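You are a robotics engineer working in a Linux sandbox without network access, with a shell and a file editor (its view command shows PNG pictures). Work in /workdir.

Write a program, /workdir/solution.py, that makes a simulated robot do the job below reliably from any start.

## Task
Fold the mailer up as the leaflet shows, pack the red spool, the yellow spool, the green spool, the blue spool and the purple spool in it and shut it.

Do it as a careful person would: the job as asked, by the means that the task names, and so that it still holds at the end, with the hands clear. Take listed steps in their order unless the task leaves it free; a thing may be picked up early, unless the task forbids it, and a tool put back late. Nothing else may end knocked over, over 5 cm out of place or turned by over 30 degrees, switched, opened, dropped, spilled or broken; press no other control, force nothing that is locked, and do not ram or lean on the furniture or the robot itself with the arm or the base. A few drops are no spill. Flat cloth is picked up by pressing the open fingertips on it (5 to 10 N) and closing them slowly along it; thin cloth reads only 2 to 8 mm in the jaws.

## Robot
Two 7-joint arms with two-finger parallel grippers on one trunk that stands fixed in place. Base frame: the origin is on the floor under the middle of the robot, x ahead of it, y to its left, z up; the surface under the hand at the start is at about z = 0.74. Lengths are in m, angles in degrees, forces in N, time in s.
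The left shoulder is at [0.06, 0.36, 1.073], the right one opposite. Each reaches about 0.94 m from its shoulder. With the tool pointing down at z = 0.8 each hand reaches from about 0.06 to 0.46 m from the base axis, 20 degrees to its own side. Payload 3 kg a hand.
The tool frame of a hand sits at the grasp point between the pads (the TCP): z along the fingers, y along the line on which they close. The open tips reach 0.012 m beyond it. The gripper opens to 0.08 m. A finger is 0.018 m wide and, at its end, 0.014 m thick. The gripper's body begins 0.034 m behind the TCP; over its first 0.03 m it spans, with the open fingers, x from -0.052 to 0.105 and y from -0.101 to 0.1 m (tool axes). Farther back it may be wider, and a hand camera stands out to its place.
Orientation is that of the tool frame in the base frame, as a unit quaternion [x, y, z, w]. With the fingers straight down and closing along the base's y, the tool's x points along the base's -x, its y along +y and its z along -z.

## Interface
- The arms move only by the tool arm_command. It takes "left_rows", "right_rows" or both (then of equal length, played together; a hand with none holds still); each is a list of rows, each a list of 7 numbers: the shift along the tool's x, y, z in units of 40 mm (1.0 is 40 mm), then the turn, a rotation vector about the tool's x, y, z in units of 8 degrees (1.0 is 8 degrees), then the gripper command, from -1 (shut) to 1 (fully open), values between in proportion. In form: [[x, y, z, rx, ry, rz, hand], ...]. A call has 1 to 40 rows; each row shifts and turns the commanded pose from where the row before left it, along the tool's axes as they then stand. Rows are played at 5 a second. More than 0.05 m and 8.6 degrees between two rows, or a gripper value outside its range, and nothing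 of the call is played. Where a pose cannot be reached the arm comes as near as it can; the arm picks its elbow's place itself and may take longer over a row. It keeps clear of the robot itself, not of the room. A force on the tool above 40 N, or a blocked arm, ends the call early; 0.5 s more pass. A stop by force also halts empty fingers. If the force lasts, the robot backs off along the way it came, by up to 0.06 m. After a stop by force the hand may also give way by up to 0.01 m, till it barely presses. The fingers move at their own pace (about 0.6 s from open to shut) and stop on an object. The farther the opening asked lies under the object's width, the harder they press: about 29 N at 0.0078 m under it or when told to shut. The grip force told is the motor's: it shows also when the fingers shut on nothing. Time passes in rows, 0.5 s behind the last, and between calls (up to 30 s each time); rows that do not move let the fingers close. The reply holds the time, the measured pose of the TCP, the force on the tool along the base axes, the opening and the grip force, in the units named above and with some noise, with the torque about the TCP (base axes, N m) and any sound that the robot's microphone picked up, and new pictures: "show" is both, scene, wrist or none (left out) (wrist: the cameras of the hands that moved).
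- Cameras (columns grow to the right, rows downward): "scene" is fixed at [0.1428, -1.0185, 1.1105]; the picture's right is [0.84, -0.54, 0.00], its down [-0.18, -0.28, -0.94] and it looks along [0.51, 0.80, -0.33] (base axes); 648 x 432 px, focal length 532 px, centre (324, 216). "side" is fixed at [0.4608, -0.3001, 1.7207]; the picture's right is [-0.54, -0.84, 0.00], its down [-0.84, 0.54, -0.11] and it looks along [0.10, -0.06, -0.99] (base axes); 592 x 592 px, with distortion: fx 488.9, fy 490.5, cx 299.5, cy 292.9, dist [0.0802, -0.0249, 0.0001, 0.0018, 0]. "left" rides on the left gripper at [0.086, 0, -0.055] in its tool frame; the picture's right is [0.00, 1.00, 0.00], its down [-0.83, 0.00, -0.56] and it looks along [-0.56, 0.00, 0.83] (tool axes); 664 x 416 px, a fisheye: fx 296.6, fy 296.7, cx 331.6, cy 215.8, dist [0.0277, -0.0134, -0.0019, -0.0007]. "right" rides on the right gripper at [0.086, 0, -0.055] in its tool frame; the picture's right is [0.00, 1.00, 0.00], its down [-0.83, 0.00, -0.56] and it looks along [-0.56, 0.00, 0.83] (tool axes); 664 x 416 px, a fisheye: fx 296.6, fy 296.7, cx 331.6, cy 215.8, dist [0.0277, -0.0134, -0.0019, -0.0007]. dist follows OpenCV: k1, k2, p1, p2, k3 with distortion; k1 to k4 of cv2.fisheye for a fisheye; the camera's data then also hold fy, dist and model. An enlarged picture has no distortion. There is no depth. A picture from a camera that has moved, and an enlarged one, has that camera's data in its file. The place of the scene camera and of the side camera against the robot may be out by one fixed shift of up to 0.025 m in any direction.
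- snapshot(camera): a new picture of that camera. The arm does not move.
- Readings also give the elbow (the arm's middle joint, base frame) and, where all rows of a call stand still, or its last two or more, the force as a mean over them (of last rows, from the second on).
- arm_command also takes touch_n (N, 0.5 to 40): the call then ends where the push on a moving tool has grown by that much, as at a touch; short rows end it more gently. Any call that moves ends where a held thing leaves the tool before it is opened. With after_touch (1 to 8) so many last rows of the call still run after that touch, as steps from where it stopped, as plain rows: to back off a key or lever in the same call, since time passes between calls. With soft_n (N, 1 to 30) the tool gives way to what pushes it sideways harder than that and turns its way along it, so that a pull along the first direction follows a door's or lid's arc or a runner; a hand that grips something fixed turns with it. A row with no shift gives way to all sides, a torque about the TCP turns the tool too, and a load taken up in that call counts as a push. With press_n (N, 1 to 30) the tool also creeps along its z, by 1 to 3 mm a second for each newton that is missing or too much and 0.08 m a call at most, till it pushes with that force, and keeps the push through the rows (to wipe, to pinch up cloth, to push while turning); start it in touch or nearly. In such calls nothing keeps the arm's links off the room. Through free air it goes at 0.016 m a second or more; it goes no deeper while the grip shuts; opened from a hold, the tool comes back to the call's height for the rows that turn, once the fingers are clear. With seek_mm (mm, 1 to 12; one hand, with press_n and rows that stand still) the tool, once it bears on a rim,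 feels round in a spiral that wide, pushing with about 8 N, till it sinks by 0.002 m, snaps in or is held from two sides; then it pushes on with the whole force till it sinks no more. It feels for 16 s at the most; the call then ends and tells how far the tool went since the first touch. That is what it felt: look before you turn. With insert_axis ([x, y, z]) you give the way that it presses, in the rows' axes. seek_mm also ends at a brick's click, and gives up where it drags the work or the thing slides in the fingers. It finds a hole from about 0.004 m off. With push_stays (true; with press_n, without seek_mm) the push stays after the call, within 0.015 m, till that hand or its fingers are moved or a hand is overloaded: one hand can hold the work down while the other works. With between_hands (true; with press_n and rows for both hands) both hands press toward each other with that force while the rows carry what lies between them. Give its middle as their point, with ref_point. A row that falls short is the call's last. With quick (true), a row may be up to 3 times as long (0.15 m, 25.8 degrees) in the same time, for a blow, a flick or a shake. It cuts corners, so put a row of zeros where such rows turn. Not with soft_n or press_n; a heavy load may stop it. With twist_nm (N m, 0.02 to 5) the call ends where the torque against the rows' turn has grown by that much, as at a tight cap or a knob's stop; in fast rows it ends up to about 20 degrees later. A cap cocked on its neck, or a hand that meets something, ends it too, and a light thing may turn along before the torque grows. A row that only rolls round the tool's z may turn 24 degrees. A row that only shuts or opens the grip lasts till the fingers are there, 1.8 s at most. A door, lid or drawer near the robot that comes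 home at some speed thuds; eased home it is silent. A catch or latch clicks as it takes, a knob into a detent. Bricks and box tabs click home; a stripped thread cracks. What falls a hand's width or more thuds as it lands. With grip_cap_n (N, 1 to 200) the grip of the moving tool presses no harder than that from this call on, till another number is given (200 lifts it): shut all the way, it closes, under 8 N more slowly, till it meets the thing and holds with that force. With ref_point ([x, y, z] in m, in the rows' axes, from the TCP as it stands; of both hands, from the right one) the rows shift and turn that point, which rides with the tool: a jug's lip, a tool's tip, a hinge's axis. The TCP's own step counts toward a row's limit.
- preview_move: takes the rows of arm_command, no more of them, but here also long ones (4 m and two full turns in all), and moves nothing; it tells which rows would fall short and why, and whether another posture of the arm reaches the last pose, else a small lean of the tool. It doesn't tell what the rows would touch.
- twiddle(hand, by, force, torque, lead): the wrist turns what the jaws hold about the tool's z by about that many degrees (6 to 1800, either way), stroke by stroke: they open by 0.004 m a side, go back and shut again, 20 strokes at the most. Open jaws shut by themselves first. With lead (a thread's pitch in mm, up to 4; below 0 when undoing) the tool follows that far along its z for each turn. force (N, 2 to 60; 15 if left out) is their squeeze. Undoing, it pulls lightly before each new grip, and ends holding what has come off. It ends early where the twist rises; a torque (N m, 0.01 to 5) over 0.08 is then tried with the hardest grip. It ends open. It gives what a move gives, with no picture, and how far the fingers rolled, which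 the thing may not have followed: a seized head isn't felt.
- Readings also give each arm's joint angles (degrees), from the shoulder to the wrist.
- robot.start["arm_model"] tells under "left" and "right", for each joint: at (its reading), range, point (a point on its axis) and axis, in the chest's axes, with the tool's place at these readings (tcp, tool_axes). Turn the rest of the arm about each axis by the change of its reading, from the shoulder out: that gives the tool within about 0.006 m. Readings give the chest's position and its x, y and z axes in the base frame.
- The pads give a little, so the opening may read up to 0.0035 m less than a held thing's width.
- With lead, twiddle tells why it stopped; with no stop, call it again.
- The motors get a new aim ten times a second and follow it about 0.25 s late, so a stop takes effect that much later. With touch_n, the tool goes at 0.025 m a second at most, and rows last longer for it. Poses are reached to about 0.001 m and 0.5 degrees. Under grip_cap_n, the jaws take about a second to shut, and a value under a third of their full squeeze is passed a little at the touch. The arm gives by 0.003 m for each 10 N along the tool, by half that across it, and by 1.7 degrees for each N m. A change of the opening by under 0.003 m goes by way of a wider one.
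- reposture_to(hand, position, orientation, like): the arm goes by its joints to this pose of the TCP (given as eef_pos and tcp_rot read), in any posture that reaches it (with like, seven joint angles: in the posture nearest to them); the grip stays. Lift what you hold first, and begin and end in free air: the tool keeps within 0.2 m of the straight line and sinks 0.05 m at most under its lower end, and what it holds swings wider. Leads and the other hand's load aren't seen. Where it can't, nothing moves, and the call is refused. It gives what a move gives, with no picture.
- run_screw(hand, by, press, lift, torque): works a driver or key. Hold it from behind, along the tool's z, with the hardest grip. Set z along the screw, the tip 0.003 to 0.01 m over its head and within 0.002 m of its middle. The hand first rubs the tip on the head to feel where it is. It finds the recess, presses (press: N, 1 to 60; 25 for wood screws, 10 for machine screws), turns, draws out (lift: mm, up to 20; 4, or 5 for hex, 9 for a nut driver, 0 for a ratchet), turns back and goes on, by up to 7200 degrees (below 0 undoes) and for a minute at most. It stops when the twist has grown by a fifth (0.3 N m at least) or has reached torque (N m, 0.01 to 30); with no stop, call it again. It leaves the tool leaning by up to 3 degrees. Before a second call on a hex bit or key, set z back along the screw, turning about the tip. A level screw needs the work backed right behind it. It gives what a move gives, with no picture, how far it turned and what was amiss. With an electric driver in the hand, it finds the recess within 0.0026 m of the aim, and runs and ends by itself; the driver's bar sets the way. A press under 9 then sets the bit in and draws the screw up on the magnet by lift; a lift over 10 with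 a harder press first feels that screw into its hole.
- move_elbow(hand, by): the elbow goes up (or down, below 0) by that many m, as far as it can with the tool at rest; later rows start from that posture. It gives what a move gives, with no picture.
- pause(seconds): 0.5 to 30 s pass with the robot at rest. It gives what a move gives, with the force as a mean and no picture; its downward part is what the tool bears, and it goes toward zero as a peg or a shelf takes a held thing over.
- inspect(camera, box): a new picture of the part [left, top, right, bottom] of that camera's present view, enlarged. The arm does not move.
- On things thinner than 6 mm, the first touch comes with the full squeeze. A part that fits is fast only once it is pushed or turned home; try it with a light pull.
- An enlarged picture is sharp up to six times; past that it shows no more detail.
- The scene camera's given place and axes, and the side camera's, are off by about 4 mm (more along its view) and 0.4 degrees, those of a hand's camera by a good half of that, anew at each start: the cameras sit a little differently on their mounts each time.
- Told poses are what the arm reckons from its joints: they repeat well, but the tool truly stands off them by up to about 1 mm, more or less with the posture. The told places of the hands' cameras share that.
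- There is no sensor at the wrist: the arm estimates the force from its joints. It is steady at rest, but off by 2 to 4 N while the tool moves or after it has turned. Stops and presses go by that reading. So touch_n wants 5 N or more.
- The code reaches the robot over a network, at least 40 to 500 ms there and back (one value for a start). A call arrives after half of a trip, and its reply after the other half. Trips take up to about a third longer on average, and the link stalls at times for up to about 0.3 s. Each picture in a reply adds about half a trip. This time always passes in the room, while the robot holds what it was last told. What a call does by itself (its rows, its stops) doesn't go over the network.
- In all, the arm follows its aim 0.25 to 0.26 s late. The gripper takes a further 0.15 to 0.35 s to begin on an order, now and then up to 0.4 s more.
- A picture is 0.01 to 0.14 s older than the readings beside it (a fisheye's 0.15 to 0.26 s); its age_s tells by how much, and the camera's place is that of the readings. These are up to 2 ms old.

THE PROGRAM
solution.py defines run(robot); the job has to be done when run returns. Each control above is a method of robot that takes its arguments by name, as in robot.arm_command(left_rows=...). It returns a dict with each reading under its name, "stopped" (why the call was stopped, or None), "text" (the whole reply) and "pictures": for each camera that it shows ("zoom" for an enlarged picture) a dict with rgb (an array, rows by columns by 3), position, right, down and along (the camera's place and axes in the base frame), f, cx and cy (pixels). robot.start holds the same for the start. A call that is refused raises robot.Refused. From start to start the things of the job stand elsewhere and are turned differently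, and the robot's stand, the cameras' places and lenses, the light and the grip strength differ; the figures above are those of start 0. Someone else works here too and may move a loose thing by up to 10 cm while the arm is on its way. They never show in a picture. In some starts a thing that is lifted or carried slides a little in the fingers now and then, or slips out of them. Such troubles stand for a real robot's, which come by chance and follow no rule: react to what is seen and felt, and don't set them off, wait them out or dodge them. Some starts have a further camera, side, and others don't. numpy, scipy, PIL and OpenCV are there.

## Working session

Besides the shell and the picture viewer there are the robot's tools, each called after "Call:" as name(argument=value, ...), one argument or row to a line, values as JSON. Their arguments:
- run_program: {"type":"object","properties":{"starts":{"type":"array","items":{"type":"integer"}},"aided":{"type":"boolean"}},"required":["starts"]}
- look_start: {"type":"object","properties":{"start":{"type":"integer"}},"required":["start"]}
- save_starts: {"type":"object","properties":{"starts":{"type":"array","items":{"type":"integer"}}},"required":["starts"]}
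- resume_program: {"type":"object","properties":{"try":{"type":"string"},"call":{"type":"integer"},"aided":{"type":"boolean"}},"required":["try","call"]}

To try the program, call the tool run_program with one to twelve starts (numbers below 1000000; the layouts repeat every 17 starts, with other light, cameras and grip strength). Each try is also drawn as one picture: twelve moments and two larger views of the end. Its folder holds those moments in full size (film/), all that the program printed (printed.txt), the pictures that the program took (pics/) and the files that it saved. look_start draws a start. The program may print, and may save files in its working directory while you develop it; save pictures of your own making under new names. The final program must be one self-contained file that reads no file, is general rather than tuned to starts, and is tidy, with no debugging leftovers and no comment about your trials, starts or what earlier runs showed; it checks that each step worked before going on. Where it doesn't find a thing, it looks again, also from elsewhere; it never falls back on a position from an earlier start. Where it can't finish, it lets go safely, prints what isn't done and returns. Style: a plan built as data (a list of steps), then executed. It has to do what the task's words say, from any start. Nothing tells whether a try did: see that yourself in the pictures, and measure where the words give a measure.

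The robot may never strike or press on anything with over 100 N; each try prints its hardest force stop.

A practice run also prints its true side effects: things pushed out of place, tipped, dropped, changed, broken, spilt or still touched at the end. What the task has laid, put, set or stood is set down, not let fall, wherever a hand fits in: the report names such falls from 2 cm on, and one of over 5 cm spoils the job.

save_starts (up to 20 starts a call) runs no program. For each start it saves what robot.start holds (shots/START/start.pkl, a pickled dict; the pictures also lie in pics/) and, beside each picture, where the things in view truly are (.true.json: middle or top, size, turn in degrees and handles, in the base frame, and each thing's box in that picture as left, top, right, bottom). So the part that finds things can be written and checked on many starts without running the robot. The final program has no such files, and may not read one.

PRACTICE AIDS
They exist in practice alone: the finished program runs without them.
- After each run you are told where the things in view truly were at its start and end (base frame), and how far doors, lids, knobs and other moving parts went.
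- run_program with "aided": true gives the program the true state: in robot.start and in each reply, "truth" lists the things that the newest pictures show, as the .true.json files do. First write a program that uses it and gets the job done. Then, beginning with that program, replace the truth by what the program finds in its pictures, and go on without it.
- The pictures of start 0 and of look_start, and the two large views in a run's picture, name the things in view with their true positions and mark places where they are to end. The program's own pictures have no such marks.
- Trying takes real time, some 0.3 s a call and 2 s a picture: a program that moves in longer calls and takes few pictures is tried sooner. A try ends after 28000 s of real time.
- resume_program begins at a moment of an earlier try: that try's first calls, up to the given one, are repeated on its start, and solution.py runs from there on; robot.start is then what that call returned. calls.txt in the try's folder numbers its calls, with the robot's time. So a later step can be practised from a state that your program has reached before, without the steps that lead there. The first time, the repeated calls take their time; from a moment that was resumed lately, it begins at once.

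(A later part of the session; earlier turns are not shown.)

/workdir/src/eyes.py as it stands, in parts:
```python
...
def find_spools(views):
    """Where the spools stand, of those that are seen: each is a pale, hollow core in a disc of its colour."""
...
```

Call:
run_program(
  starts=[119,120,121,122,124,129,133,135],
  aided=true,
)

```text
start 119: the program ran to its end; ended at 646 s after 277 calls; force stops 0; side effects: none; picture: runs/058_start119/film.png
truly, at the start (base frame, m): mailer middle [0.587, -0.308, 0.742], turned 90.0 degrees; red spool middle [0.438, -0.545, 0.751], turned -1.0 degrees; mailer inside top [0.585, -0.308, 0.743], turned 90.0 degrees; yellow spool middle [0.402, -0.618, 0.751], turned 131.0 degrees; green spool middle [0.74, -0.508, 0.751], turned 144.0 degrees; blue spool middle [0.769, -0.17, 0.751], turned -123.0 degrees; purple spool middle [0.532, -0.1, 0.751], turned 152.0 degrees; mailer right back ear middle [0.498, -0.195, 0.742], turned to 0.0 degrees (shut 90.0, open 0.0); mailer left back ear middle [0.499, -0.423, 0.742], turned to 0.0 degrees (shut 90.0, open 0.0); mailer left lid wing middle [0.411, -0.413, 0.741], turned to 0.0 degrees (shut 90.0, open 0.0); mailer right lid wing middle [0.41, -0.205, 0.741], turned to 0.0 degrees (shut 90.0, open 0.0); mailer right side middle [0.586, -0.194, 0.742], turned to -0.0 degrees (shut 90.0, open 0.0); mailer left side middle [0.588, -0.422, 0.742], turned to -0.0 degrees (shut 90.0, open 0.0); mailer lid middle [0.414, -0.309, 0.741], turned to 0.0 degrees (shut 90.0, open 0.0); mailer back wall middle [0.498, -0.309, 0.742], turned to -0.0 degrees (shut 90.0, open 0.0); mailer lid flap middle [0.334, -0.31, 0.741], turned to -0.0 degrees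 (shut 90.0, open 0.0)
truly, at the end (base frame, m): mailer middle [0.483, -0.18, 0.741], turned -95.0 degrees; red spool middle [0.479, -0.128, 0.754], turned -6.0 degrees; mailer inside top [0.485, -0.18, 0.743], turned -95.0 degrees; yellow spool middle [0.475, -0.18, 0.754], turned 127.0 degrees; green spool middle [0.471, -0.23, 0.754], turned 139.0 degrees; blue spool middle [0.521, -0.212, 0.754], turned -83.0 degrees; purple spool middle [0.527, -0.151, 0.754], turned -123.0 degrees; folded blue t-shirt middle [0.781, 0.083, 0.77], turned -105.0 degrees; folded yellow t-shirt middle [0.788, 0.079, 0.75], turned -99.0 degrees; mailer left side middle [0.491, -0.088, 0.764], turned to 89.3 degrees (shut 90.0, open 0.0); mailer right side middle [0.476, -0.271, 0.764], turned to 89.3 degrees (shut 90.0, open 0.0); mailer right lid wing middle [0.481, -0.263, 0.769], turned to 102.6 degrees (shut 90.0, open 0.0); mailer right back ear middle [0.541, -0.251, 0.764], turned to 89.4 degrees (shut 90.0, open 0.0); mailer left lid wing middle [0.495, -0.097, 0.769], turned to 102.6 degrees (shut 90.0, open 0.0); dobby lag middle [0.285, -0.82, 0.747], turned -180.0 degrees; mailer left front ear middle [0.425, -0.111, 0.764], turned to 89.6 degrees (shut 90.0, open 0.0)
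truly, parts that move: mailer right back ear turns from 90 (shut) to 0 (open) degrees: 0 at the start, -10.6 to 159.3 on the way, 89.4 at the end; mailer left back ear turns from 90 (shut) to 0 (open) degrees: 0 at the start, -7.2 to 159.7 on the way, 89.4 at the end; mailer left lid wing turns from 90 (shut) to 0 (open) degrees: 0 at the start, 0 to 172 on the way, 102.6 at the end; mailer right lid wing turns from 90 (shut) to 0 (open) degrees: 0 at the start, -2.9 to 172 on the way, 102.6 at the end; mailer right side turns from 90 (shut) to 0 (open) degrees: -0 at the start, -0.2 to 139.5 on the way, 89.3 at the end; mailer left side turns from 90 (shut) to 0 (open) degrees: -0 at the start, -0.2 to 137.9 on the way, 89.3 at the end; mailer lid turns from 90 (shut) to 0 (open) degrees: 0 at the start, -1.3 to 93.8 on the way, 93.8 at the end; mailer back wall turns from 90 (shut) to 0 (open) degrees: -0 at the start, -0.2 to 90.6 on the way, 87.3 at the end

start 120: the program ran to its end; ended at 546 s after 269 calls; force stops 2, the hardest at 40 N; side effects: none; picture: runs/058_start120/film.png
truly, at the start (base frame, m): mailer middle [0.451, -0.36, 0.741], turned -119.0 degrees; red spool middle [0.606, -0.561, 0.753], turned 113.0 degrees; mailer inside top [0.453, -0.361, 0.743], turned -119.0 degrees; yellow spool middle [0.468, -0.573, 0.751], turned 100.0 degrees; green spool middle [0.375, -0.566, 0.751], turned -72.0 degrees; blue spool middle [0.711, -0.266, 0.751], turned 133.0 degrees; purple spool middle [0.515, -0.151, 0.751], turned 114.0 degrees; folded blue t-shirt middle [0.686, 0.066, 0.77], turned -89.0 degrees; folded yellow t-shirt middle [0.691, 0.072, 0.75], turned -91.0 degrees; mailer left side middle [0.507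, -0.261, 0.741], turned to -0.0 degrees (shut 90.0, open 0.0); mailer left front ear middle [0.427, -0.216, 0.741], turned to -0.0 degrees (shut 90.0, open 0.0); mailer right side middle [0.395, -0.46, 0.741], turned to 0.0 degrees (shut 90.0, open 0.0); mailer right back ear middle [0.472, -0.503, 0.741], turned to 0.0 degrees (shut 90.0, open 0.0); mailer left back ear middle [0.584, -0.305, 0.741], turned to 0.0 degrees (shut 90.0, open 0.0); mailer right front ear middle [0.315, -0.415, 0.741], turned to -0.0 degrees (shut 90.0, open 0.0); mailer right lid wing middle [0.553, -0.537, 0.741], turned to 0.0 degrees (shut 90.0, open 0.0)
truly, at the end (base frame, m): mailer middle [0.477, -0.184, 0.741], turned -88.0 degrees; red spool middle [0.467, -0.136, 0.754], turned 114.0 degrees; mailer inside top [0.479, -0.184, 0.743], turned -88.0 degrees; yellow spool middle [0.472, -0.183, 0.754], turned 102.0 degrees; green spool middle [0.472, -0.232, 0.754], turned -70.0 degrees; blue spool middle [0.514, -0.215, 0.754], turned 76.0 degrees; purple spool middle [0.513, -0.151, 0.754], turned -123.0 degrees; folded blue t-shirt middle [0.686, 0.066, 0.77], turned -89.0 degrees; folded yellow t-shirt middle [0.691, 0.072, 0.75], turned -91.0 degrees; leaflet middle [0.883, -0.368, 0.873], turned -93.0 degrees; mailer right side middle [0.48, -0.275, 0.764], turned to 89.2 degrees (shut 90.0, open 0.0); mailer right lid wing middle [0.484, -0.267, 0.77], turned to 102.6 degrees (shut 90.0, open 0.0); mailer left side middle [0.474, -0.092, 0.764], turned to 89.2 degrees (shut 90.0, open 0.0); mailer right back ear middle [0.542, -0.248, 0.764], turned to 89.4 degrees (shut 90.0, open 0.0); mailer left lid wing middle [0.479, -0.1, 0.77], turned to 102.6 degrees (shut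 90.0, open 0.0); mailer left back ear middle [0.538, -0.115, 0.764], turned to 89.4 degrees (shut 90.0, open 0.0)
truly, parts that move: mailer left side turns from 90 (shut) to 0 (open) degrees: -0 at the start, -0.2 to 139.1 on the way, 89.2 at the end; mailer left front ear turns from 90 (shut) to 0 (open) degrees: -0 at the start, -9.7 to 132.6 on the way, 89.6 at the end; mailer right side turns from 90 (shut) to 0 (open) degrees: 0 at the start, -0.3 to 139.2 on the way, 89.2 at the end; mailer right back ear turns from 90 (shut) to 0 (open) degrees: 0 at the start, -9.9 to 159.6 on the way, 89.4 at the end; mailer left back ear turns from 90 (shut) to 0 (open) degrees: 0 at the start, -9.6 to 160.5 on the way, 89.4 at the end; mailer right front ear turns from 90 (shut) to 0 (open) degrees: -0 at the start, -10 to 117.5 on the way, 89.6 at the end; mailer right lid wing turns from 90 (shut) to 0 (open) degrees: 0 at the start, -2.7 to 172 on the way, 102.6 at the end; mailer back wall turns from 90 (shut) to 0 (open) degrees: -0 at the start, -0.2 to 90.6 on the way, 87.3 at the end

start 121: the program ran to its end; ended at 669 s after 305 calls; force stops 4, the hardest at 40 N; side effects: none; picture: runs/058_start121/film.png
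truly, at the start (base frame, m): mailer middle [0.544, -0.447, 0.741], turned -123.0 degrees; red spool middle [0.377, -0.587, 0.751], turned -136.0 degrees; mailer inside top [0.546, -0.448, 0.743], turned -123.0 degrees; yellow spool middle [0.449, -0.624, 0.751], turned 61.0 degrees; green spool middle [0.522, -0.638, 0.751], turned -19.0 degrees; blue spool middle [0.675, -0.292, 0.751], turned 77.0 degrees; purple spool middle [0.587, -0.195, 0.751], turned 102.0 degrees; mailer right front ear middle [0.405, -0.492, 0.741], turned to -0.0 degrees (shut 90.0, open 0.0); mailer right side middle [0.482, -0.543, 0.741], turned to 0.0 degrees (shut 90.0, open 0.0); mailer front wall middle [0.47, -0.398, 0.741], turned to -0.0 degrees (shut 90.0, open 0.0); mailer right back ear middle [0.556, -0.591, 0.741], turned to 0.0 degrees (shut 90.0, open 0.0); mailer wall top middle [0.448, -0.384, 0.741], turned to -0.0 degrees (shut 90.0, open 0.0); mailer inner wall middle [0.427, -0.37, 0.741], turned to 0.0 degrees (shut 90.0, open 0.0); mailer back wall middle [0.619, -0.496, 0.741], turned to -0.0 degrees (shut 90.0, open 0.0); folded blue t-shirt middle [0.736, 0.016, 0.77], turned -89.0 degrees; mailer right lid wing middle [0.635, -0.63, 0.741], turned to 0.0 degrees (shut 90.0, open 0.0)
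truly, at the end (base frame, m): mailer middle [0.481, -0.2, 0.741], turned -90.0 degrees; red spool middle [0.476, -0.148, 0.754], turned -137.0 degrees; mailer inside top [0.483, -0.2, 0.743], turned -90.0 degrees; yellow spool middle [0.473, -0.198, 0.754], turned 56.0 degrees; green spool middle [0.472, -0.251, 0.754], turned -5.0 degrees; blue spool middle [0.517, -0.232, 0.754], turned 152.0 degrees; purple spool middle [0.521, -0.169, 0.754], turned 147.0 degrees; mailer right side middle [0.48, -0.292, 0.764], turned to 89.3 degrees (shut 90.0, open 0.0); mailer right lid wing middle [0.485, -0.283, 0.769], turned to 102.6 degrees (shut 90.0, open 0.0); folded blue t-shirt middle [0.736, 0.016, 0.77], turned -89.0 degrees; mailer right back ear middle [0.544, -0.267, 0.764], turned to 89.4 degrees (shut 90.0, open 0.0); folded yellow t-shirt middle [0.741, 0.022, 0.75], turned -91.0 degrees; leaflet middle [0.966, -0.454, 0.873], turned -91.0 degrees; mailer left side middle [0.482, -0.108, 0.764], turned to 89.3 degrees (shut 90.0, open 0.0); mailer left lid wing middle [0.486, -0.117, 0.769], turned to 102.6 degrees (shut 90.0, open 0.0); mailer right front ear middle [0.417, -0.263, 0.764], turned to 89.6 degrees (shut 90.0, open 0.0)
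truly, parts that move: mailer right front ear turns from 90 (shut) to 0 (open) degrees: -0 at the start, -8.4 to 117.6 on the way, 89.6 at the end; mailer right side turns from 90 (shut) to 0 (open) degrees: 0 at the start, -0.2 to 138.5 on the way, 89.3 at the end; mailer front wall turns from 90 (shut) to 0 (open) degrees: -0 at the start, -0 to 90.6 on the way, 89.3 at the end; mailer right back ear turns from 90 (shut) to 0 (open) degrees: 0 at the start, -8.4 to 160 on the way, 89.4 at the end; mailer wall top turns from 90 (shut) to 0 (open) degrees: -0 at the start, -0 to 97.1 on the way, 86.1 at the end; mailer inner wall turns from 90 (shut) to 0 (open) degrees: 0 at the start, -0.1 to 108.6 on the way, 92.9 at the end; mailer back wall turns from 90 (shut) to 0 (open) degrees: -0 at the start, -0.4 to 90.6 on the way, 87.3 at the end; mailer right lid wing turns from 90 (shut) to 0 (open) degrees: 0 at the start, -2.8 to 172 on the way, 102.6 at the end

start 122: the program ran to its end; ended at 575 s after 274 calls; force stops 2, the hardest at 40 N; side effects: none; picture: runs/058_start122/film.png
truly, at the start (base frame, m): mailer middle [0.465, -0.346, 0.741], turned -106.0 degrees; red spool middle [0.54, -0.533, 0.751], turned -97.0 degrees; mailer inside top [0.467, -0.346, 0.743], turned -106.0 degrees; yellow spool middle [0.314, -0.585, 0.751], turned -159.0 degrees; green spool middle [0.464, -0.546, 0.751], turned -172.0 degrees; blue spool middle [0.618, -0.138, 0.751], turned 69.0 degrees; purple spool middle [0.477, -0.128, 0.751], turned -146.0 degrees; mailer right side middle [0.433, -0.456, 0.741], turned to 0.0 degrees (shut 90.0, open 0.0); mailer right front ear middle [0.345, -0.43, 0.741], turned to -0.0 degrees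 (shut 90.0, open 0.0); mailer right back ear middle [0.519, -0.48, 0.741], turned to 0.0 degrees (shut 90.0, open 0.0); mailer right lid wing middle [0.605, -0.494, 0.741], turned to 0.0 degrees (shut 90.0, open 0.0); mailer front wall middle [0.379, -0.321, 0.741], turned to -0.0 degrees (shut 90.0, open 0.0); mailer back wall middle [0.551, -0.371, 0.741], turned to -0.0 degrees (shut 90.0, open 0.0); mailer wall top middle [0.355, -0.314, 0.741], turned to -0.0 degrees (shut 90.0, open 0.0); mailer inner wall middle [0.33, -0.307, 0.741], turned to 0.0 degrees (shut 90.0, open 0.0); mailer left front ear middle [0.409, -0.211, 0.741], turned to -0.0 degrees (shut 90.0, open 0.0)
truly, at the end (base frame, m): mailer middle [0.457, -0.173, 0.741], turned -88.0 degrees; red spool middle [0.449, -0.121, 0.754], turned -126.0 degrees; mailer inside top [0.459, -0.173, 0.743], turned -88.0 degrees; yellow spool middle [0.449, -0.172, 0.754], turned -157.0 degrees; green spool middle [0.452, -0.223, 0.754], turned -170.0 degrees; blue spool middle [0.497, -0.202, 0.754], turned 132.0 degrees; purple spool middle [0.496, -0.138, 0.754], turned -54.0 degrees; folded blue t-shirt middle [0.686, 0.116, 0.77], turned -89.0 degrees; folded yellow t-shirt middle [0.691, 0.122, 0.75], turned -91.0 degrees; mailer left side middle [0.454, -0.081, 0.764], turned to 89.2 degrees (shut 90.0, open 0.0); mailer left lid wing middle [0.459, -0.09, 0.77], turned to 102.6 degrees (shut 90.0, open 0.0); mailer right side middle [0.46, -0.265, 0.764], turned to 89.2 degrees (shut 90.0, open 0.0); mailer right lid wing middle [0.465, -0.256, 0.77], turned to 102.6 degrees (shut 90.0, open 0.0); mailer left back ear middle [0.518, -0.104, 0.764], turned to 89.4 degrees (shut 90.0, open 0.0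); mailer right back ear middle [0.523, -0.237, 0.764], turned to 89.4 degrees (shut 90.0, open 0.0)
truly, parts that move: mailer right side turns from 90 (shut) to 0 (open) degrees: 0 at the start, -0.2 to 140.3 on the way, 89.2 at the end; mailer right front ear turns from 90 (shut) to 0 (open) degrees: -0 at the start, -12.3 to 131.9 on the way, 89.6 at the end; mailer right back ear turns from 90 (shut) to 0 (open) degrees: 0 at the start, -12.3 to 160.4 on the way, 89.4 at the end; mailer right lid wing turns from 90 (shut) to 0 (open) degrees: 0 at the start, -1.5 to 172 on the way, 102.6 at the end; mailer front wall turns from 90 (shut) to 0 (open) degrees: -0 at the start, -0 to 90.6 on the way, 89.3 at the end; mailer back wall turns from 90 (shut) to 0 (open) degrees: -0 at the start, -0.2 to 90.6 on the way, 87.3 at the end; mailer wall top turns from 90 (shut) to 0 (open) degrees: -0 at the start, -0 to 98.1 on the way, 85.8 at the end; mailer inner wall turns from 90 (shut) to 0 (open) degrees: 0 at the start, -0.4 to 108.4 on the way, 93.3 at the end

start 124: the program ran to its end; ended at 609 s after 291 calls; force stops 1, the hardest at 40 N; side effects: none; picture: runs/058_start124/film.png
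truly, at the start (base frame, m): mailer middle [0.584, -0.377, 0.741], turned -55.0 degrees; red spool middle [0.468, -0.554, 0.751], turned -71.0 degrees; mailer inside top [0.586, -0.376, 0.743], turned -55.0 degrees; yellow spool middle [0.396, -0.531, 0.751], turned -176.0 degrees; green spool middle [0.587, -0.588, 0.751], turned 91.0 degrees; blue spool middle [0.612, -0.154, 0.751], turned -72.0 degrees; purple spool middle [0.476, -0.188, 0.751], turned -4.0 degrees; mailer left back ear middle [0.591, -0.233, 0.741], turned to 0.0 degrees (shut 90.0, open 0.0); mailer left lid wing middle [0.669, -0.191, 0.741], turned to 0.0 degrees (shut 90.0, open 0.0); mailer left side middle [0.519, -0.284, 0.741], turned to 0.0 degrees (shut 90.0, open 0.0); mailer inner wall middle [0.469, -0.458, 0.741], turned to 0.0 degrees (shut 90.0, open 0.0); mailer wall top middle [0.49, -0.443, 0.741], turned to -0.0 degrees (shut 90.0, open 0.0); mailer front wall middle [0.511, -0.428, 0.741], turned to -0.0 degrees (shut 90.0, open 0.0); mailer left front ear middle [0.444, -0.337, 0.741], turned to -0.0 degrees (shut 90.0, open 0.0); folded blue t-shirt middle [0.736, 0.066, 0.77], turned -89.0 degrees; mailer right front ear middle [0.575, -0.523, 0.741], turned to -0.0 degrees (shut 90.0, open 0.0)
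truly, at the end (base frame, m): mailer middle [0.475, -0.187, 0.741], turned -87.0 degrees; red spool middle [0.466, -0.134, 0.754], turned -69.0 degrees; mailer inside top [0.477, -0.186, 0.743], turned -87.0 degrees; yellow spool middle [0.468, -0.184, 0.754], turned -172.0 degrees; green spool middle [0.471, -0.233, 0.754], turned 94.0 degrees; purple spool middle [0.512, -0.152, 0.754], turned 89.0 degrees; folded blue t-shirt middle [0.736, 0.066, 0.77], turned -89.0 degrees; folded yellow t-shirt middle [0.741, 0.072, 0.75], turned -91.0 degrees; mailer right side middle [0.48, -0.278, 0.764], turned to 89.2 degrees (shut 90.0, open 0.0); mailer right lid wing middle [0.484, -0.27, 0.769], turned to 102.6 degrees (shut 90.0, open 0.0); mailer right back ear middle [0.542, -0.25, 0.764], turned to 89.4 degrees (shut 90.0, open 0.0); mailer left side middle [0.47, -0.095, 0.764], turned to 89.2 degrees (shut 90.0, open 0.0); mailer left lid wing middle [0.475, -0.103, 0.769], turned to 102.6 degrees (shut 90.0, open 0.0); leaflet middle [0.941, -0.387, 0.873], turned -96.0 degrees; mailer left back ear middle [0.535, -0.117, 0.764], turned to 89.4 degrees (shut 90.0, open 0.0)
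truly, parts that move: mailer left back ear turns from 90 (shut) to 0 (open) degrees: 0 at the start, -11.9 to 160.5 on the way, 89.4 at the end; mailer left lid wing turns from 90 (shut) to 0 (open) degrees: 0 at the start, 0 to 172 on the way, 102.6 at the end; mailer left side turns from 90 (shut) to 0 (open) degrees: 0 at the start, -0.1 to 140.1 on the way, 89.2 at the end; mailer inner wall turns from 90 (shut) to 0 (open) degrees: 0 at the start, -0.5 to 108.5 on the way, 93.5 at the end; mailer wall top turns from 90 (shut) to 0 (open) degrees: -0 at the start, -0 to 88.2 on the way, 85.6 at the end; mailer front wall turns from 90 (shut) to 0 (open) degrees: -0 at the start, -0 to 90.6 on the way, 89.4 at the end; mailer left front ear turns from 90 (shut) to 0 (open) degrees: -0 at the start, -11.9 to 134.3 on the way, 89.6 at the end; mailer right front ear turns from 90 (shut) to 0 (open) degrees: -0 at the start, -10.2 to 129.4 on the way, 89.6 at the end

start 129: the program ran to its end; ended at 638 s after 284 calls; force stops 2, the hardest at 40 N; side effects: none; picture: runs/058_start129/film.png
truly, at the start (base frame, m): mailer middle [0.647, -0.359, 0.741], turned -117.0 degrees; red spool middle [0.789, -0.521, 0.754], turned -167.0 degrees; mailer inside top [0.648, -0.36, 0.743], turned -117.0 degrees; yellow spool middle [0.515, -0.538, 0.751], turned 1.0 degrees; green spool middle [0.712, -0.536, 0.753], turned -20.0 degrees; blue spool middle [0.776, -0.133, 0.751], turned -125.0 degrees; purple spool middle [0.632, -0.046, 0.751], turned 144.0 degrees; mailer left front ear middle [0.617, -0.216, 0.741], turned to -0.0 degrees (shut 90.0, open 0.0); mailer right front ear middle [0.513, -0.419, 0.741], turned to -0.0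 degrees (shut 90.0, open 0.0); mailer inner wall middle [0.522, -0.295, 0.741], turned to -0.0 degrees (shut 90.0, open 0.0); mailer wall top middle [0.544, -0.307, 0.741], turned to -0.0 degrees (shut 90.0, open 0.0); mailer right side middle [0.595, -0.461, 0.741], turned to 0.0 degrees (shut 90.0, open 0.0); mailer front wall middle [0.567, -0.318, 0.741], turned to -0.0 degrees (shut 90.0, open 0.0); dobby lag middle [0.335, -0.77, 0.747], turned -180.0 degrees; mailer left side middle [0.699, -0.257, 0.741], turned to 0.0 degrees (shut 90.0, open 0.0); mailer right back ear middle [0.674, -0.501, 0.741], turned to 0.0 degrees (shut 90.0, open 0.0)
truly, at the end (base frame, m): mailer middle [0.481, -0.183, 0.741], turned -90.0 degrees; red spool middle [0.473, -0.133, 0.754], turned -168.0 degrees; mailer inside top [0.483, -0.183, 0.743], turned -90.0 degrees; yellow spool middle [0.474, -0.181, 0.754], turned -29.0 degrees; green spool middle [0.475, -0.232, 0.754], turned -18.0 degrees; blue spool middle [0.519, -0.215, 0.754], turned -65.0 degrees; purple spool middle [0.519, -0.153, 0.754], turned -126.0 degrees; dobby lag middle [0.335, -0.77, 0.747], turned -180.0 degrees; dobby lag middle [0.335, -0.83, 0.747], turned -180.0 degrees; mailer right side middle [0.481, -0.275, 0.764], turned to 89.3 degrees (shut 90.0, open 0.0); mailer right lid wing middle [0.486, -0.267, 0.769], turned to 102.7 degrees (shut 90.0, open 0.0); folded blue t-shirt middle [0.836, 0.116, 0.77], turned -89.0 degrees; mailer left side middle [0.481, -0.091, 0.764], turned to 89.3 degrees (shut 90.0, open 0.0); mailer right back ear middle [0.545, -0.25, 0.764], turned to 89.4 degrees (shut 90.0, open 0.0); mailer left lid wing middle [0.486, -0.1, 0.769], turned to 102.7 degrees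 (shut 90.0, open 0.0); dobby lag middle [0.335, -0.89, 0.747], turned -180.0 degrees
truly, parts that move: mailer left front ear turns from 90 (shut) to 0 (open) degrees: -0 at the start, -7.5 to 133.5 on the way, 89.6 at the end; mailer right front ear turns from 90 (shut) to 0 (open) degrees: -0 at the start, -9.7 to 130.5 on the way, 89.6 at the end; mailer inner wall turns from 90 (shut) to 0 (open) degrees: -0 at the start, -0 to 108.3 on the way, 93.6 at the end; mailer wall top turns from 90 (shut) to 0 (open) degrees: -0 at the start, -0 to 98.1 on the way, 85.4 at the end; mailer right side turns from 90 (shut) to 0 (open) degrees: 0 at the start, -0.1 to 139.1 on the way, 89.3 at the end; mailer front wall turns from 90 (shut) to 0 (open) degrees: -0 at the start, -0 to 90.6 on the way, 89.4 at the end; mailer left side turns from 90 (shut) to 0 (open) degrees: 0 at the start, -0.1 to 138.1 on the way, 89.3 at the end; mailer right back ear turns from 90 (shut) to 0 (open) degrees: 0 at the start, -9.7 to 160.1 on the way, 89.4 at the end

start 133: the program ran to its end; ended at 529 s after 267 calls; force stops 2, the hardest at 40 N; side effects: none; picture: runs/058_start133/film.png
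truly, at the start (base frame, m): mailer middle [0.518, -0.468, 0.741], turned -58.0 degrees; red spool middle [0.35, -0.667, 0.751], turned 98.0 degrees; mailer inside top [0.519, -0.467, 0.743], turned -58.0 degrees; yellow spool middle [0.599, -0.631, 0.751], turned -66.0 degrees; green spool middle [0.665, -0.657, 0.751], turned -23.0 degrees; blue spool middle [0.525, -0.258, 0.751], turned 160.0 degrees; purple spool middle [0.599, -0.19, 0.751], turned 155.0 degrees; mailer inner wall middle [0.399, -0.543, 0.741], turned to 0.0 degrees (shut 90.0, open 0.0); mailer left front ear middle [0.379, -0.42, 0.741], turned to -0.0 degrees (shut 90.0, open 0.0); mailer wall top middle [0.42, -0.529, 0.741], turned to -0.0 degrees (shut 90.0, open 0.0); mailer front wall middle [0.442, -0.515, 0.741], turned to -0.0 degrees (shut 90.0, open 0.0); folded blue t-shirt middle [0.736, -0.034, 0.77], turned -89.0 degrees; mailer left side middle [0.457, -0.371, 0.741], turned to 0.0 degrees (shut 90.0, open 0.0); mailer right front ear middle [0.501, -0.613, 0.741], turned to -0.0 degrees (shut 90.0, open 0.0); mailer left lid wing middle [0.611, -0.286, 0.741], turned to 0.0 degrees (shut 90.0, open 0.0); folded yellow t-shirt middle [0.741, -0.028, 0.75], turned -91.0 degrees
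truly, at the end (base frame, m): mailer middle [0.478, -0.23, 0.741], turned -98.0 degrees; red spool middle [0.476, -0.18, 0.754], turned 91.0 degrees; mailer inside top [0.479, -0.23, 0.743], turned -98.0 degrees; yellow spool middle [0.471, -0.227, 0.754], turned -105.0 degrees; green spool middle [0.462, -0.278, 0.754], turned -30.0 degrees; blue spool middle [0.513, -0.265, 0.754], turned -116.0 degrees; purple spool middle [0.52, -0.203, 0.754], turned -168.0 degrees; mailer right back ear middle [0.531, -0.304, 0.764], turned to 89.5 degrees (shut 90.0, open 0.0); mailer right side middle [0.465, -0.321, 0.764], turned to 89.2 degrees (shut 90.0, open 0.0); mailer right lid wing middle [0.471, -0.313, 0.769], turned to 102.6 degrees (shut 90.0, open 0.0); leaflet middle [0.909, -0.411, 0.873], turned -95.0 degrees; mailer right front ear middle [0.406, -0.284, 0.764], turned to 89.6 degrees (shut 90.0, open 0.0); mailer back wall middle [0.545, -0.239, 0.764], turned to 87.3 degrees (shut 90.0, open 0.0); folded blue t-shirt middle [0.736, -0.034, 0.77], turned -89.0 degrees; mailer lid middle [0.485, -0.231, 0.786], turned to 93.4 degrees (shut 90.0, open 0.0); folded yellow t-shirt middle [0.741, -0.028, 0.75], turned -91.0 degrees
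truly, parts that move: mailer inner wall turns from 90 (shut) to 0 (open) degrees: 0 at the start, -1.4 to 108.6 on the way, 94.6 at the end; mailer left front ear turns from 90 (shut) to 0 (open) degrees: -0 at the start, -9.2 to 132.7 on the way, 89.6 at the end; mailer wall top turns from 90 (shut) to 0 (open) degrees: -0 at the start, -0 to 98.1 on the way, 84.5 at the end; mailer front wall turns from 90 (shut) to 0 (open) degrees: -0 at the start, -0 to 90.6 on the way, 89.4 at the end; mailer left side turns from 90 (shut) to 0 (open) degrees: 0 at the start, -0.2 to 138.9 on the way, 89.2 at the end; mailer right front ear turns from 90 (shut) to 0 (open) degrees: -0 at the start, -7.9 to 116.1 on the way, 89.6 at the end; mailer left lid wing turns from 90 (shut) to 0 (open) degrees: 0 at the start, 0 to 172 on the way, 102.6 at the end; mailer right side turns from 90 (shut) to 0 (open) degrees: 0 at the start, -0.1 to 138.3 on the way, 89.2 at the end

start 135: the program ran to its end; ended at 206 s after 86 calls; force stops 4, the hardest at 40 N; side effects: none; picture: runs/058_start135/film.png
truly, at the start (base frame, m): mailer middle [0.546, -0.307, 0.742], turned 69.0 degrees; red spool middle [0.652, -0.541, 0.751], turned 47.0 degrees; mailer inside top [0.545, -0.306, 0.743], turned 69.0 degrees; yellow spool middle [0.749, -0.528, 0.751], turned 97.0 degrees; green spool middle [0.534, -0.51, 0.751], turned 39.0 degrees; blue spool middle [0.59, -0.087, 0.751], turned -104.0 degrees; purple spool middle [0.785, -0.151, 0.751], turned -111.0 degrees; mailer right side middle [0.587, -0.2, 0.742], turned to -0.0 degrees (shut 90.0, open 0.0); mailer right back ear middle [0.504, -0.169, 0.742], turned to 0.0 degrees (shut 90.0,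 open 0.0); folded blue t-shirt middle [0.786, 0.066, 0.77], turned -89.0 degrees; mailer right front ear middle [0.672, -0.233, 0.742], turned to -0.0 degrees (shut 90.0, open 0.0); folded yellow t-shirt middle [0.791, 0.072, 0.75], turned -91.0 degrees; mailer right lid wing middle [0.419, -0.147, 0.741], turned to 0.0 degrees (shut 90.0, open 0.0); mailer left back ear middle [0.423, -0.382, 0.742], turned to 0.0 degrees (shut 90.0, open 0.0); mailer left lid wing middle [0.345, -0.341, 0.741], turned to 0.0 degrees (shut 90.0, open 0.0); mailer left side middle [0.505, -0.413, 0.742], turned to -0.0 degrees (shut 90.0, open 0.0)
truly, at the end (base frame, m): mailer middle [0.501, -0.181, 0.742], turned -138.0 degrees; red spool middle [0.652, -0.541, 0.751], turned 47.0 degrees; mailer inside top [0.502, -0.182, 0.743], turned -138.0 degrees; yellow spool middle [0.749, -0.528, 0.751], turned 97.0 degrees; green spool middle [0.531, -0.527, 0.751], turned 38.0 degrees; blue spool middle [0.63, 0.071, 0.751], turned -104.0 degrees; purple spool middle [0.555, 0.089, 0.751], turned -111.0 degrees; mailer right lid wing middle [0.541, -0.381, 0.742], turned to 0.1 degrees (shut 90.0, open 0.0); mailer lid flap middle [0.669, -0.37, 0.742], turned to -0.0 degrees (shut 90.0, open 0.0); mailer lid middle [0.616, -0.31, 0.742], turned to 0.1 degrees (shut 90.0, open 0.0); mailer left front ear middle [0.525, -0.037, 0.742], turned to 0.1 degrees (shut 90.0, open 0.0); mailer right back ear middle [0.475, -0.323, 0.742], turned to 0.2 degrees (shut 90.0, open 0.0); folded blue t-shirt middle [0.786, 0.066, 0.77], turned -89.0 degrees; folded yellow t-shirt middle [0.791, 0.072, 0.75], turned -91.0 degrees; dobby lag middle [0.285, -0.82, 0.747], turned -180.0 degrees;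 mailer inner wall middle [0.408, -0.076, 0.742], turned to -0.0 degrees (shut 90.0, open 0.0)
truly, parts that move: mailer right side turns from 90 (shut) to 0 (open) degrees: -0 at the start, -0.2 to 0.1 on the way, 0.1 at the end; mailer right back ear turns from 90 (shut) to 0 (open) degrees: 0 at the start, 0 to 0.2 on the way, 0.2 at the end; mailer right front ear turns from 90 (shut) to 0 (open) degrees: -0 at the start, -0 to 0.1 on the way, 0.1 at the end; mailer right lid wing turns from 90 (shut) to 0 (open) degrees: 0 at the start, 0 to 0.1 on the way, 0.1 at the end; mailer left back ear turns from 90 (shut) to 0 (open) degrees: 0 at the start, 0 to 0.2 on the way, 0.2 at the end; mailer left lid wing turns from 90 (shut) to 0 (open) degrees: 0 at the start, 0 to 0.1 on the way, 0.1 at the end; mailer left side turns from 90 (shut) to 0 (open) degrees: -0 at the start, -0.2 to 0.1 on the way, 0.1 at the end; mailer lid turns from 90 (shut) to 0 (open) degrees: 0 at the start, 0 to 0.2 on the way, 0.1 at the end
```

```bash
cd /workdir
./tr 058 2 14; for d in runs/058*; do ./lg $(basename $d) | grep '^ \.' | tail -1 | cut -c1-90; done
```

```text
== 058_start119
== 058_start120
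== 058_start121
== 058_start122
== 058_start124
 .134 268s 476,-183,2 fw85 wt74 iw64 bw-2 l2 t1 | [-6 -51 8] F[4 16 -1] o37 j-15 | [66 109 4] F[-8 -7 25] o0 j-68
 .135 270s 476,-182,2 fw85 wt72 iw67 bw-2 l2 t1 | [-5 -52 8] F[4 16 -0] o37 j-16 | [67 109 4] F[-9 -6 24] o0 j-68
TROUBLE Couldn't roll the inner wall over: the inner wall isn't rolled in [('roll_front', 758), ('require', 1181)]
== 058_start129
== 058_start133
== 058_start135
 .51 125s 503,-178,-52 t0 | [-1 -173 0] F[-0 -3 -0] o76 j-4 | [3 280 2] F[2 1 0] o76 j-24
 .52 127s 501,-181,-48 t0 | [-2 -173 1] F[-1 -2 -0] o76 j-3 | [2 280 2] F[1 -1 0] o76 j-25
TROUBLE Couldn't bring the blank between the hands: stopped in row 6 (left hand): the force on the tool passed its limit at 40 N [('bring_blank', 1155), ('move', 163), ('play', 1446), ('play', 175), ('move', 163), ('play', 1446), 
 .57 143s 501,-181,-48 t0 | [-21 -143 290] F[0 -1 1] o80 j-1 | [275 155 290] F[2 3 0] o80 j10
 .60 148s 501,-181,-48 t0 | [-142 -9 290] F[-1 -3 -1] o80 j-7 | [164 361 290] F[2 -1 0] o80 j-2
 LOOK TROUBLE the mailer isn't to be seen 0.03337041156840934
TROUBLE Couldn't bring the blank between the hands: the mailer isn't to be seen [('find_again', 1334), ('locate', 1405), ('locate', 1227), ('require', 1181)]
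 .67 165s 501,-181,-48 t0 | [-21 -143 289] F[-1 0 2] o80 j-2 | [275 155 289] F[0 1 -2] o80 j9
 .70 170s 501,-181,-48 t0 | [-142 -8 289] F[-1 -1 1] o80 j-15 | [165 362 289] F[4 -0 -1] o80 j-2
 LOOK TROUBLE the mailer isn't to be seen 0.03598691384950927
TROUBLE Couldn't bring the blank between the hands: the mailer isn't to be seen [('find_again', 1334), ('locate', 1405), ('locate', 1227), ('require', 1181)]
 .77 187s 501,-181,-48 t0 | [-21 -143 289] F[-1 0 2] o80 j-3 | [276 155 289] F[-1 -1 -3] o80 j8
 .80 192s 501,-181,-48 t0 | [-142 -9 290] F[0 -1 -1] o80 j-26 | [165 361 290] F[1 0 1] o80 j-2
 LOOK TROUBLE the mailer isn't to be seen 0.03551609322974473
 .277 645s 483,-180,-5 bw87 lw103 rw103 t0 | [-459 -24 214] F[-3 -2 1] o70 j-9 | [429 144 
 .269 546s 477,-184,2 bw87 lw103 rw103 t0 | [-463 38 216] F[-1 1 -1] o70 j-6 | [439 98 214
 .305 669s 481,-200,0 bw87 lw103 rw103 t0 | [-480 18 216] F[2 -2 -1] o70 j-3 | [420 110 21
 .274 575s 457,-173,2 bw87 lw103 rw103 t0 | [-451 59 217] F[2 -1 0] o70 j-7 | [451 118 214
 .291 609s 475,-187,3 bw87 lw103 rw103 t0 | [-464 48 215] F[-3 0 -0] o70 j-6 | [438 92 214
 .284 638s 481,-183,0 bw87 lw103 rw103 t0 | [-463 18 215] F[-1 0 -0] o70 j-4 | [437 109 21
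 .267 528s 478,-230,-8 bw87 l93 rw103 t0 | [-508 -49 217] F[1 0 -1] o70 j-1 | [370 166 214
 .86 206s 501,-181,-48 t0 | [-307 -343 216] F[-0 -0 0] o70 j10 | [228 385 216] F[2 1 1] o7
```

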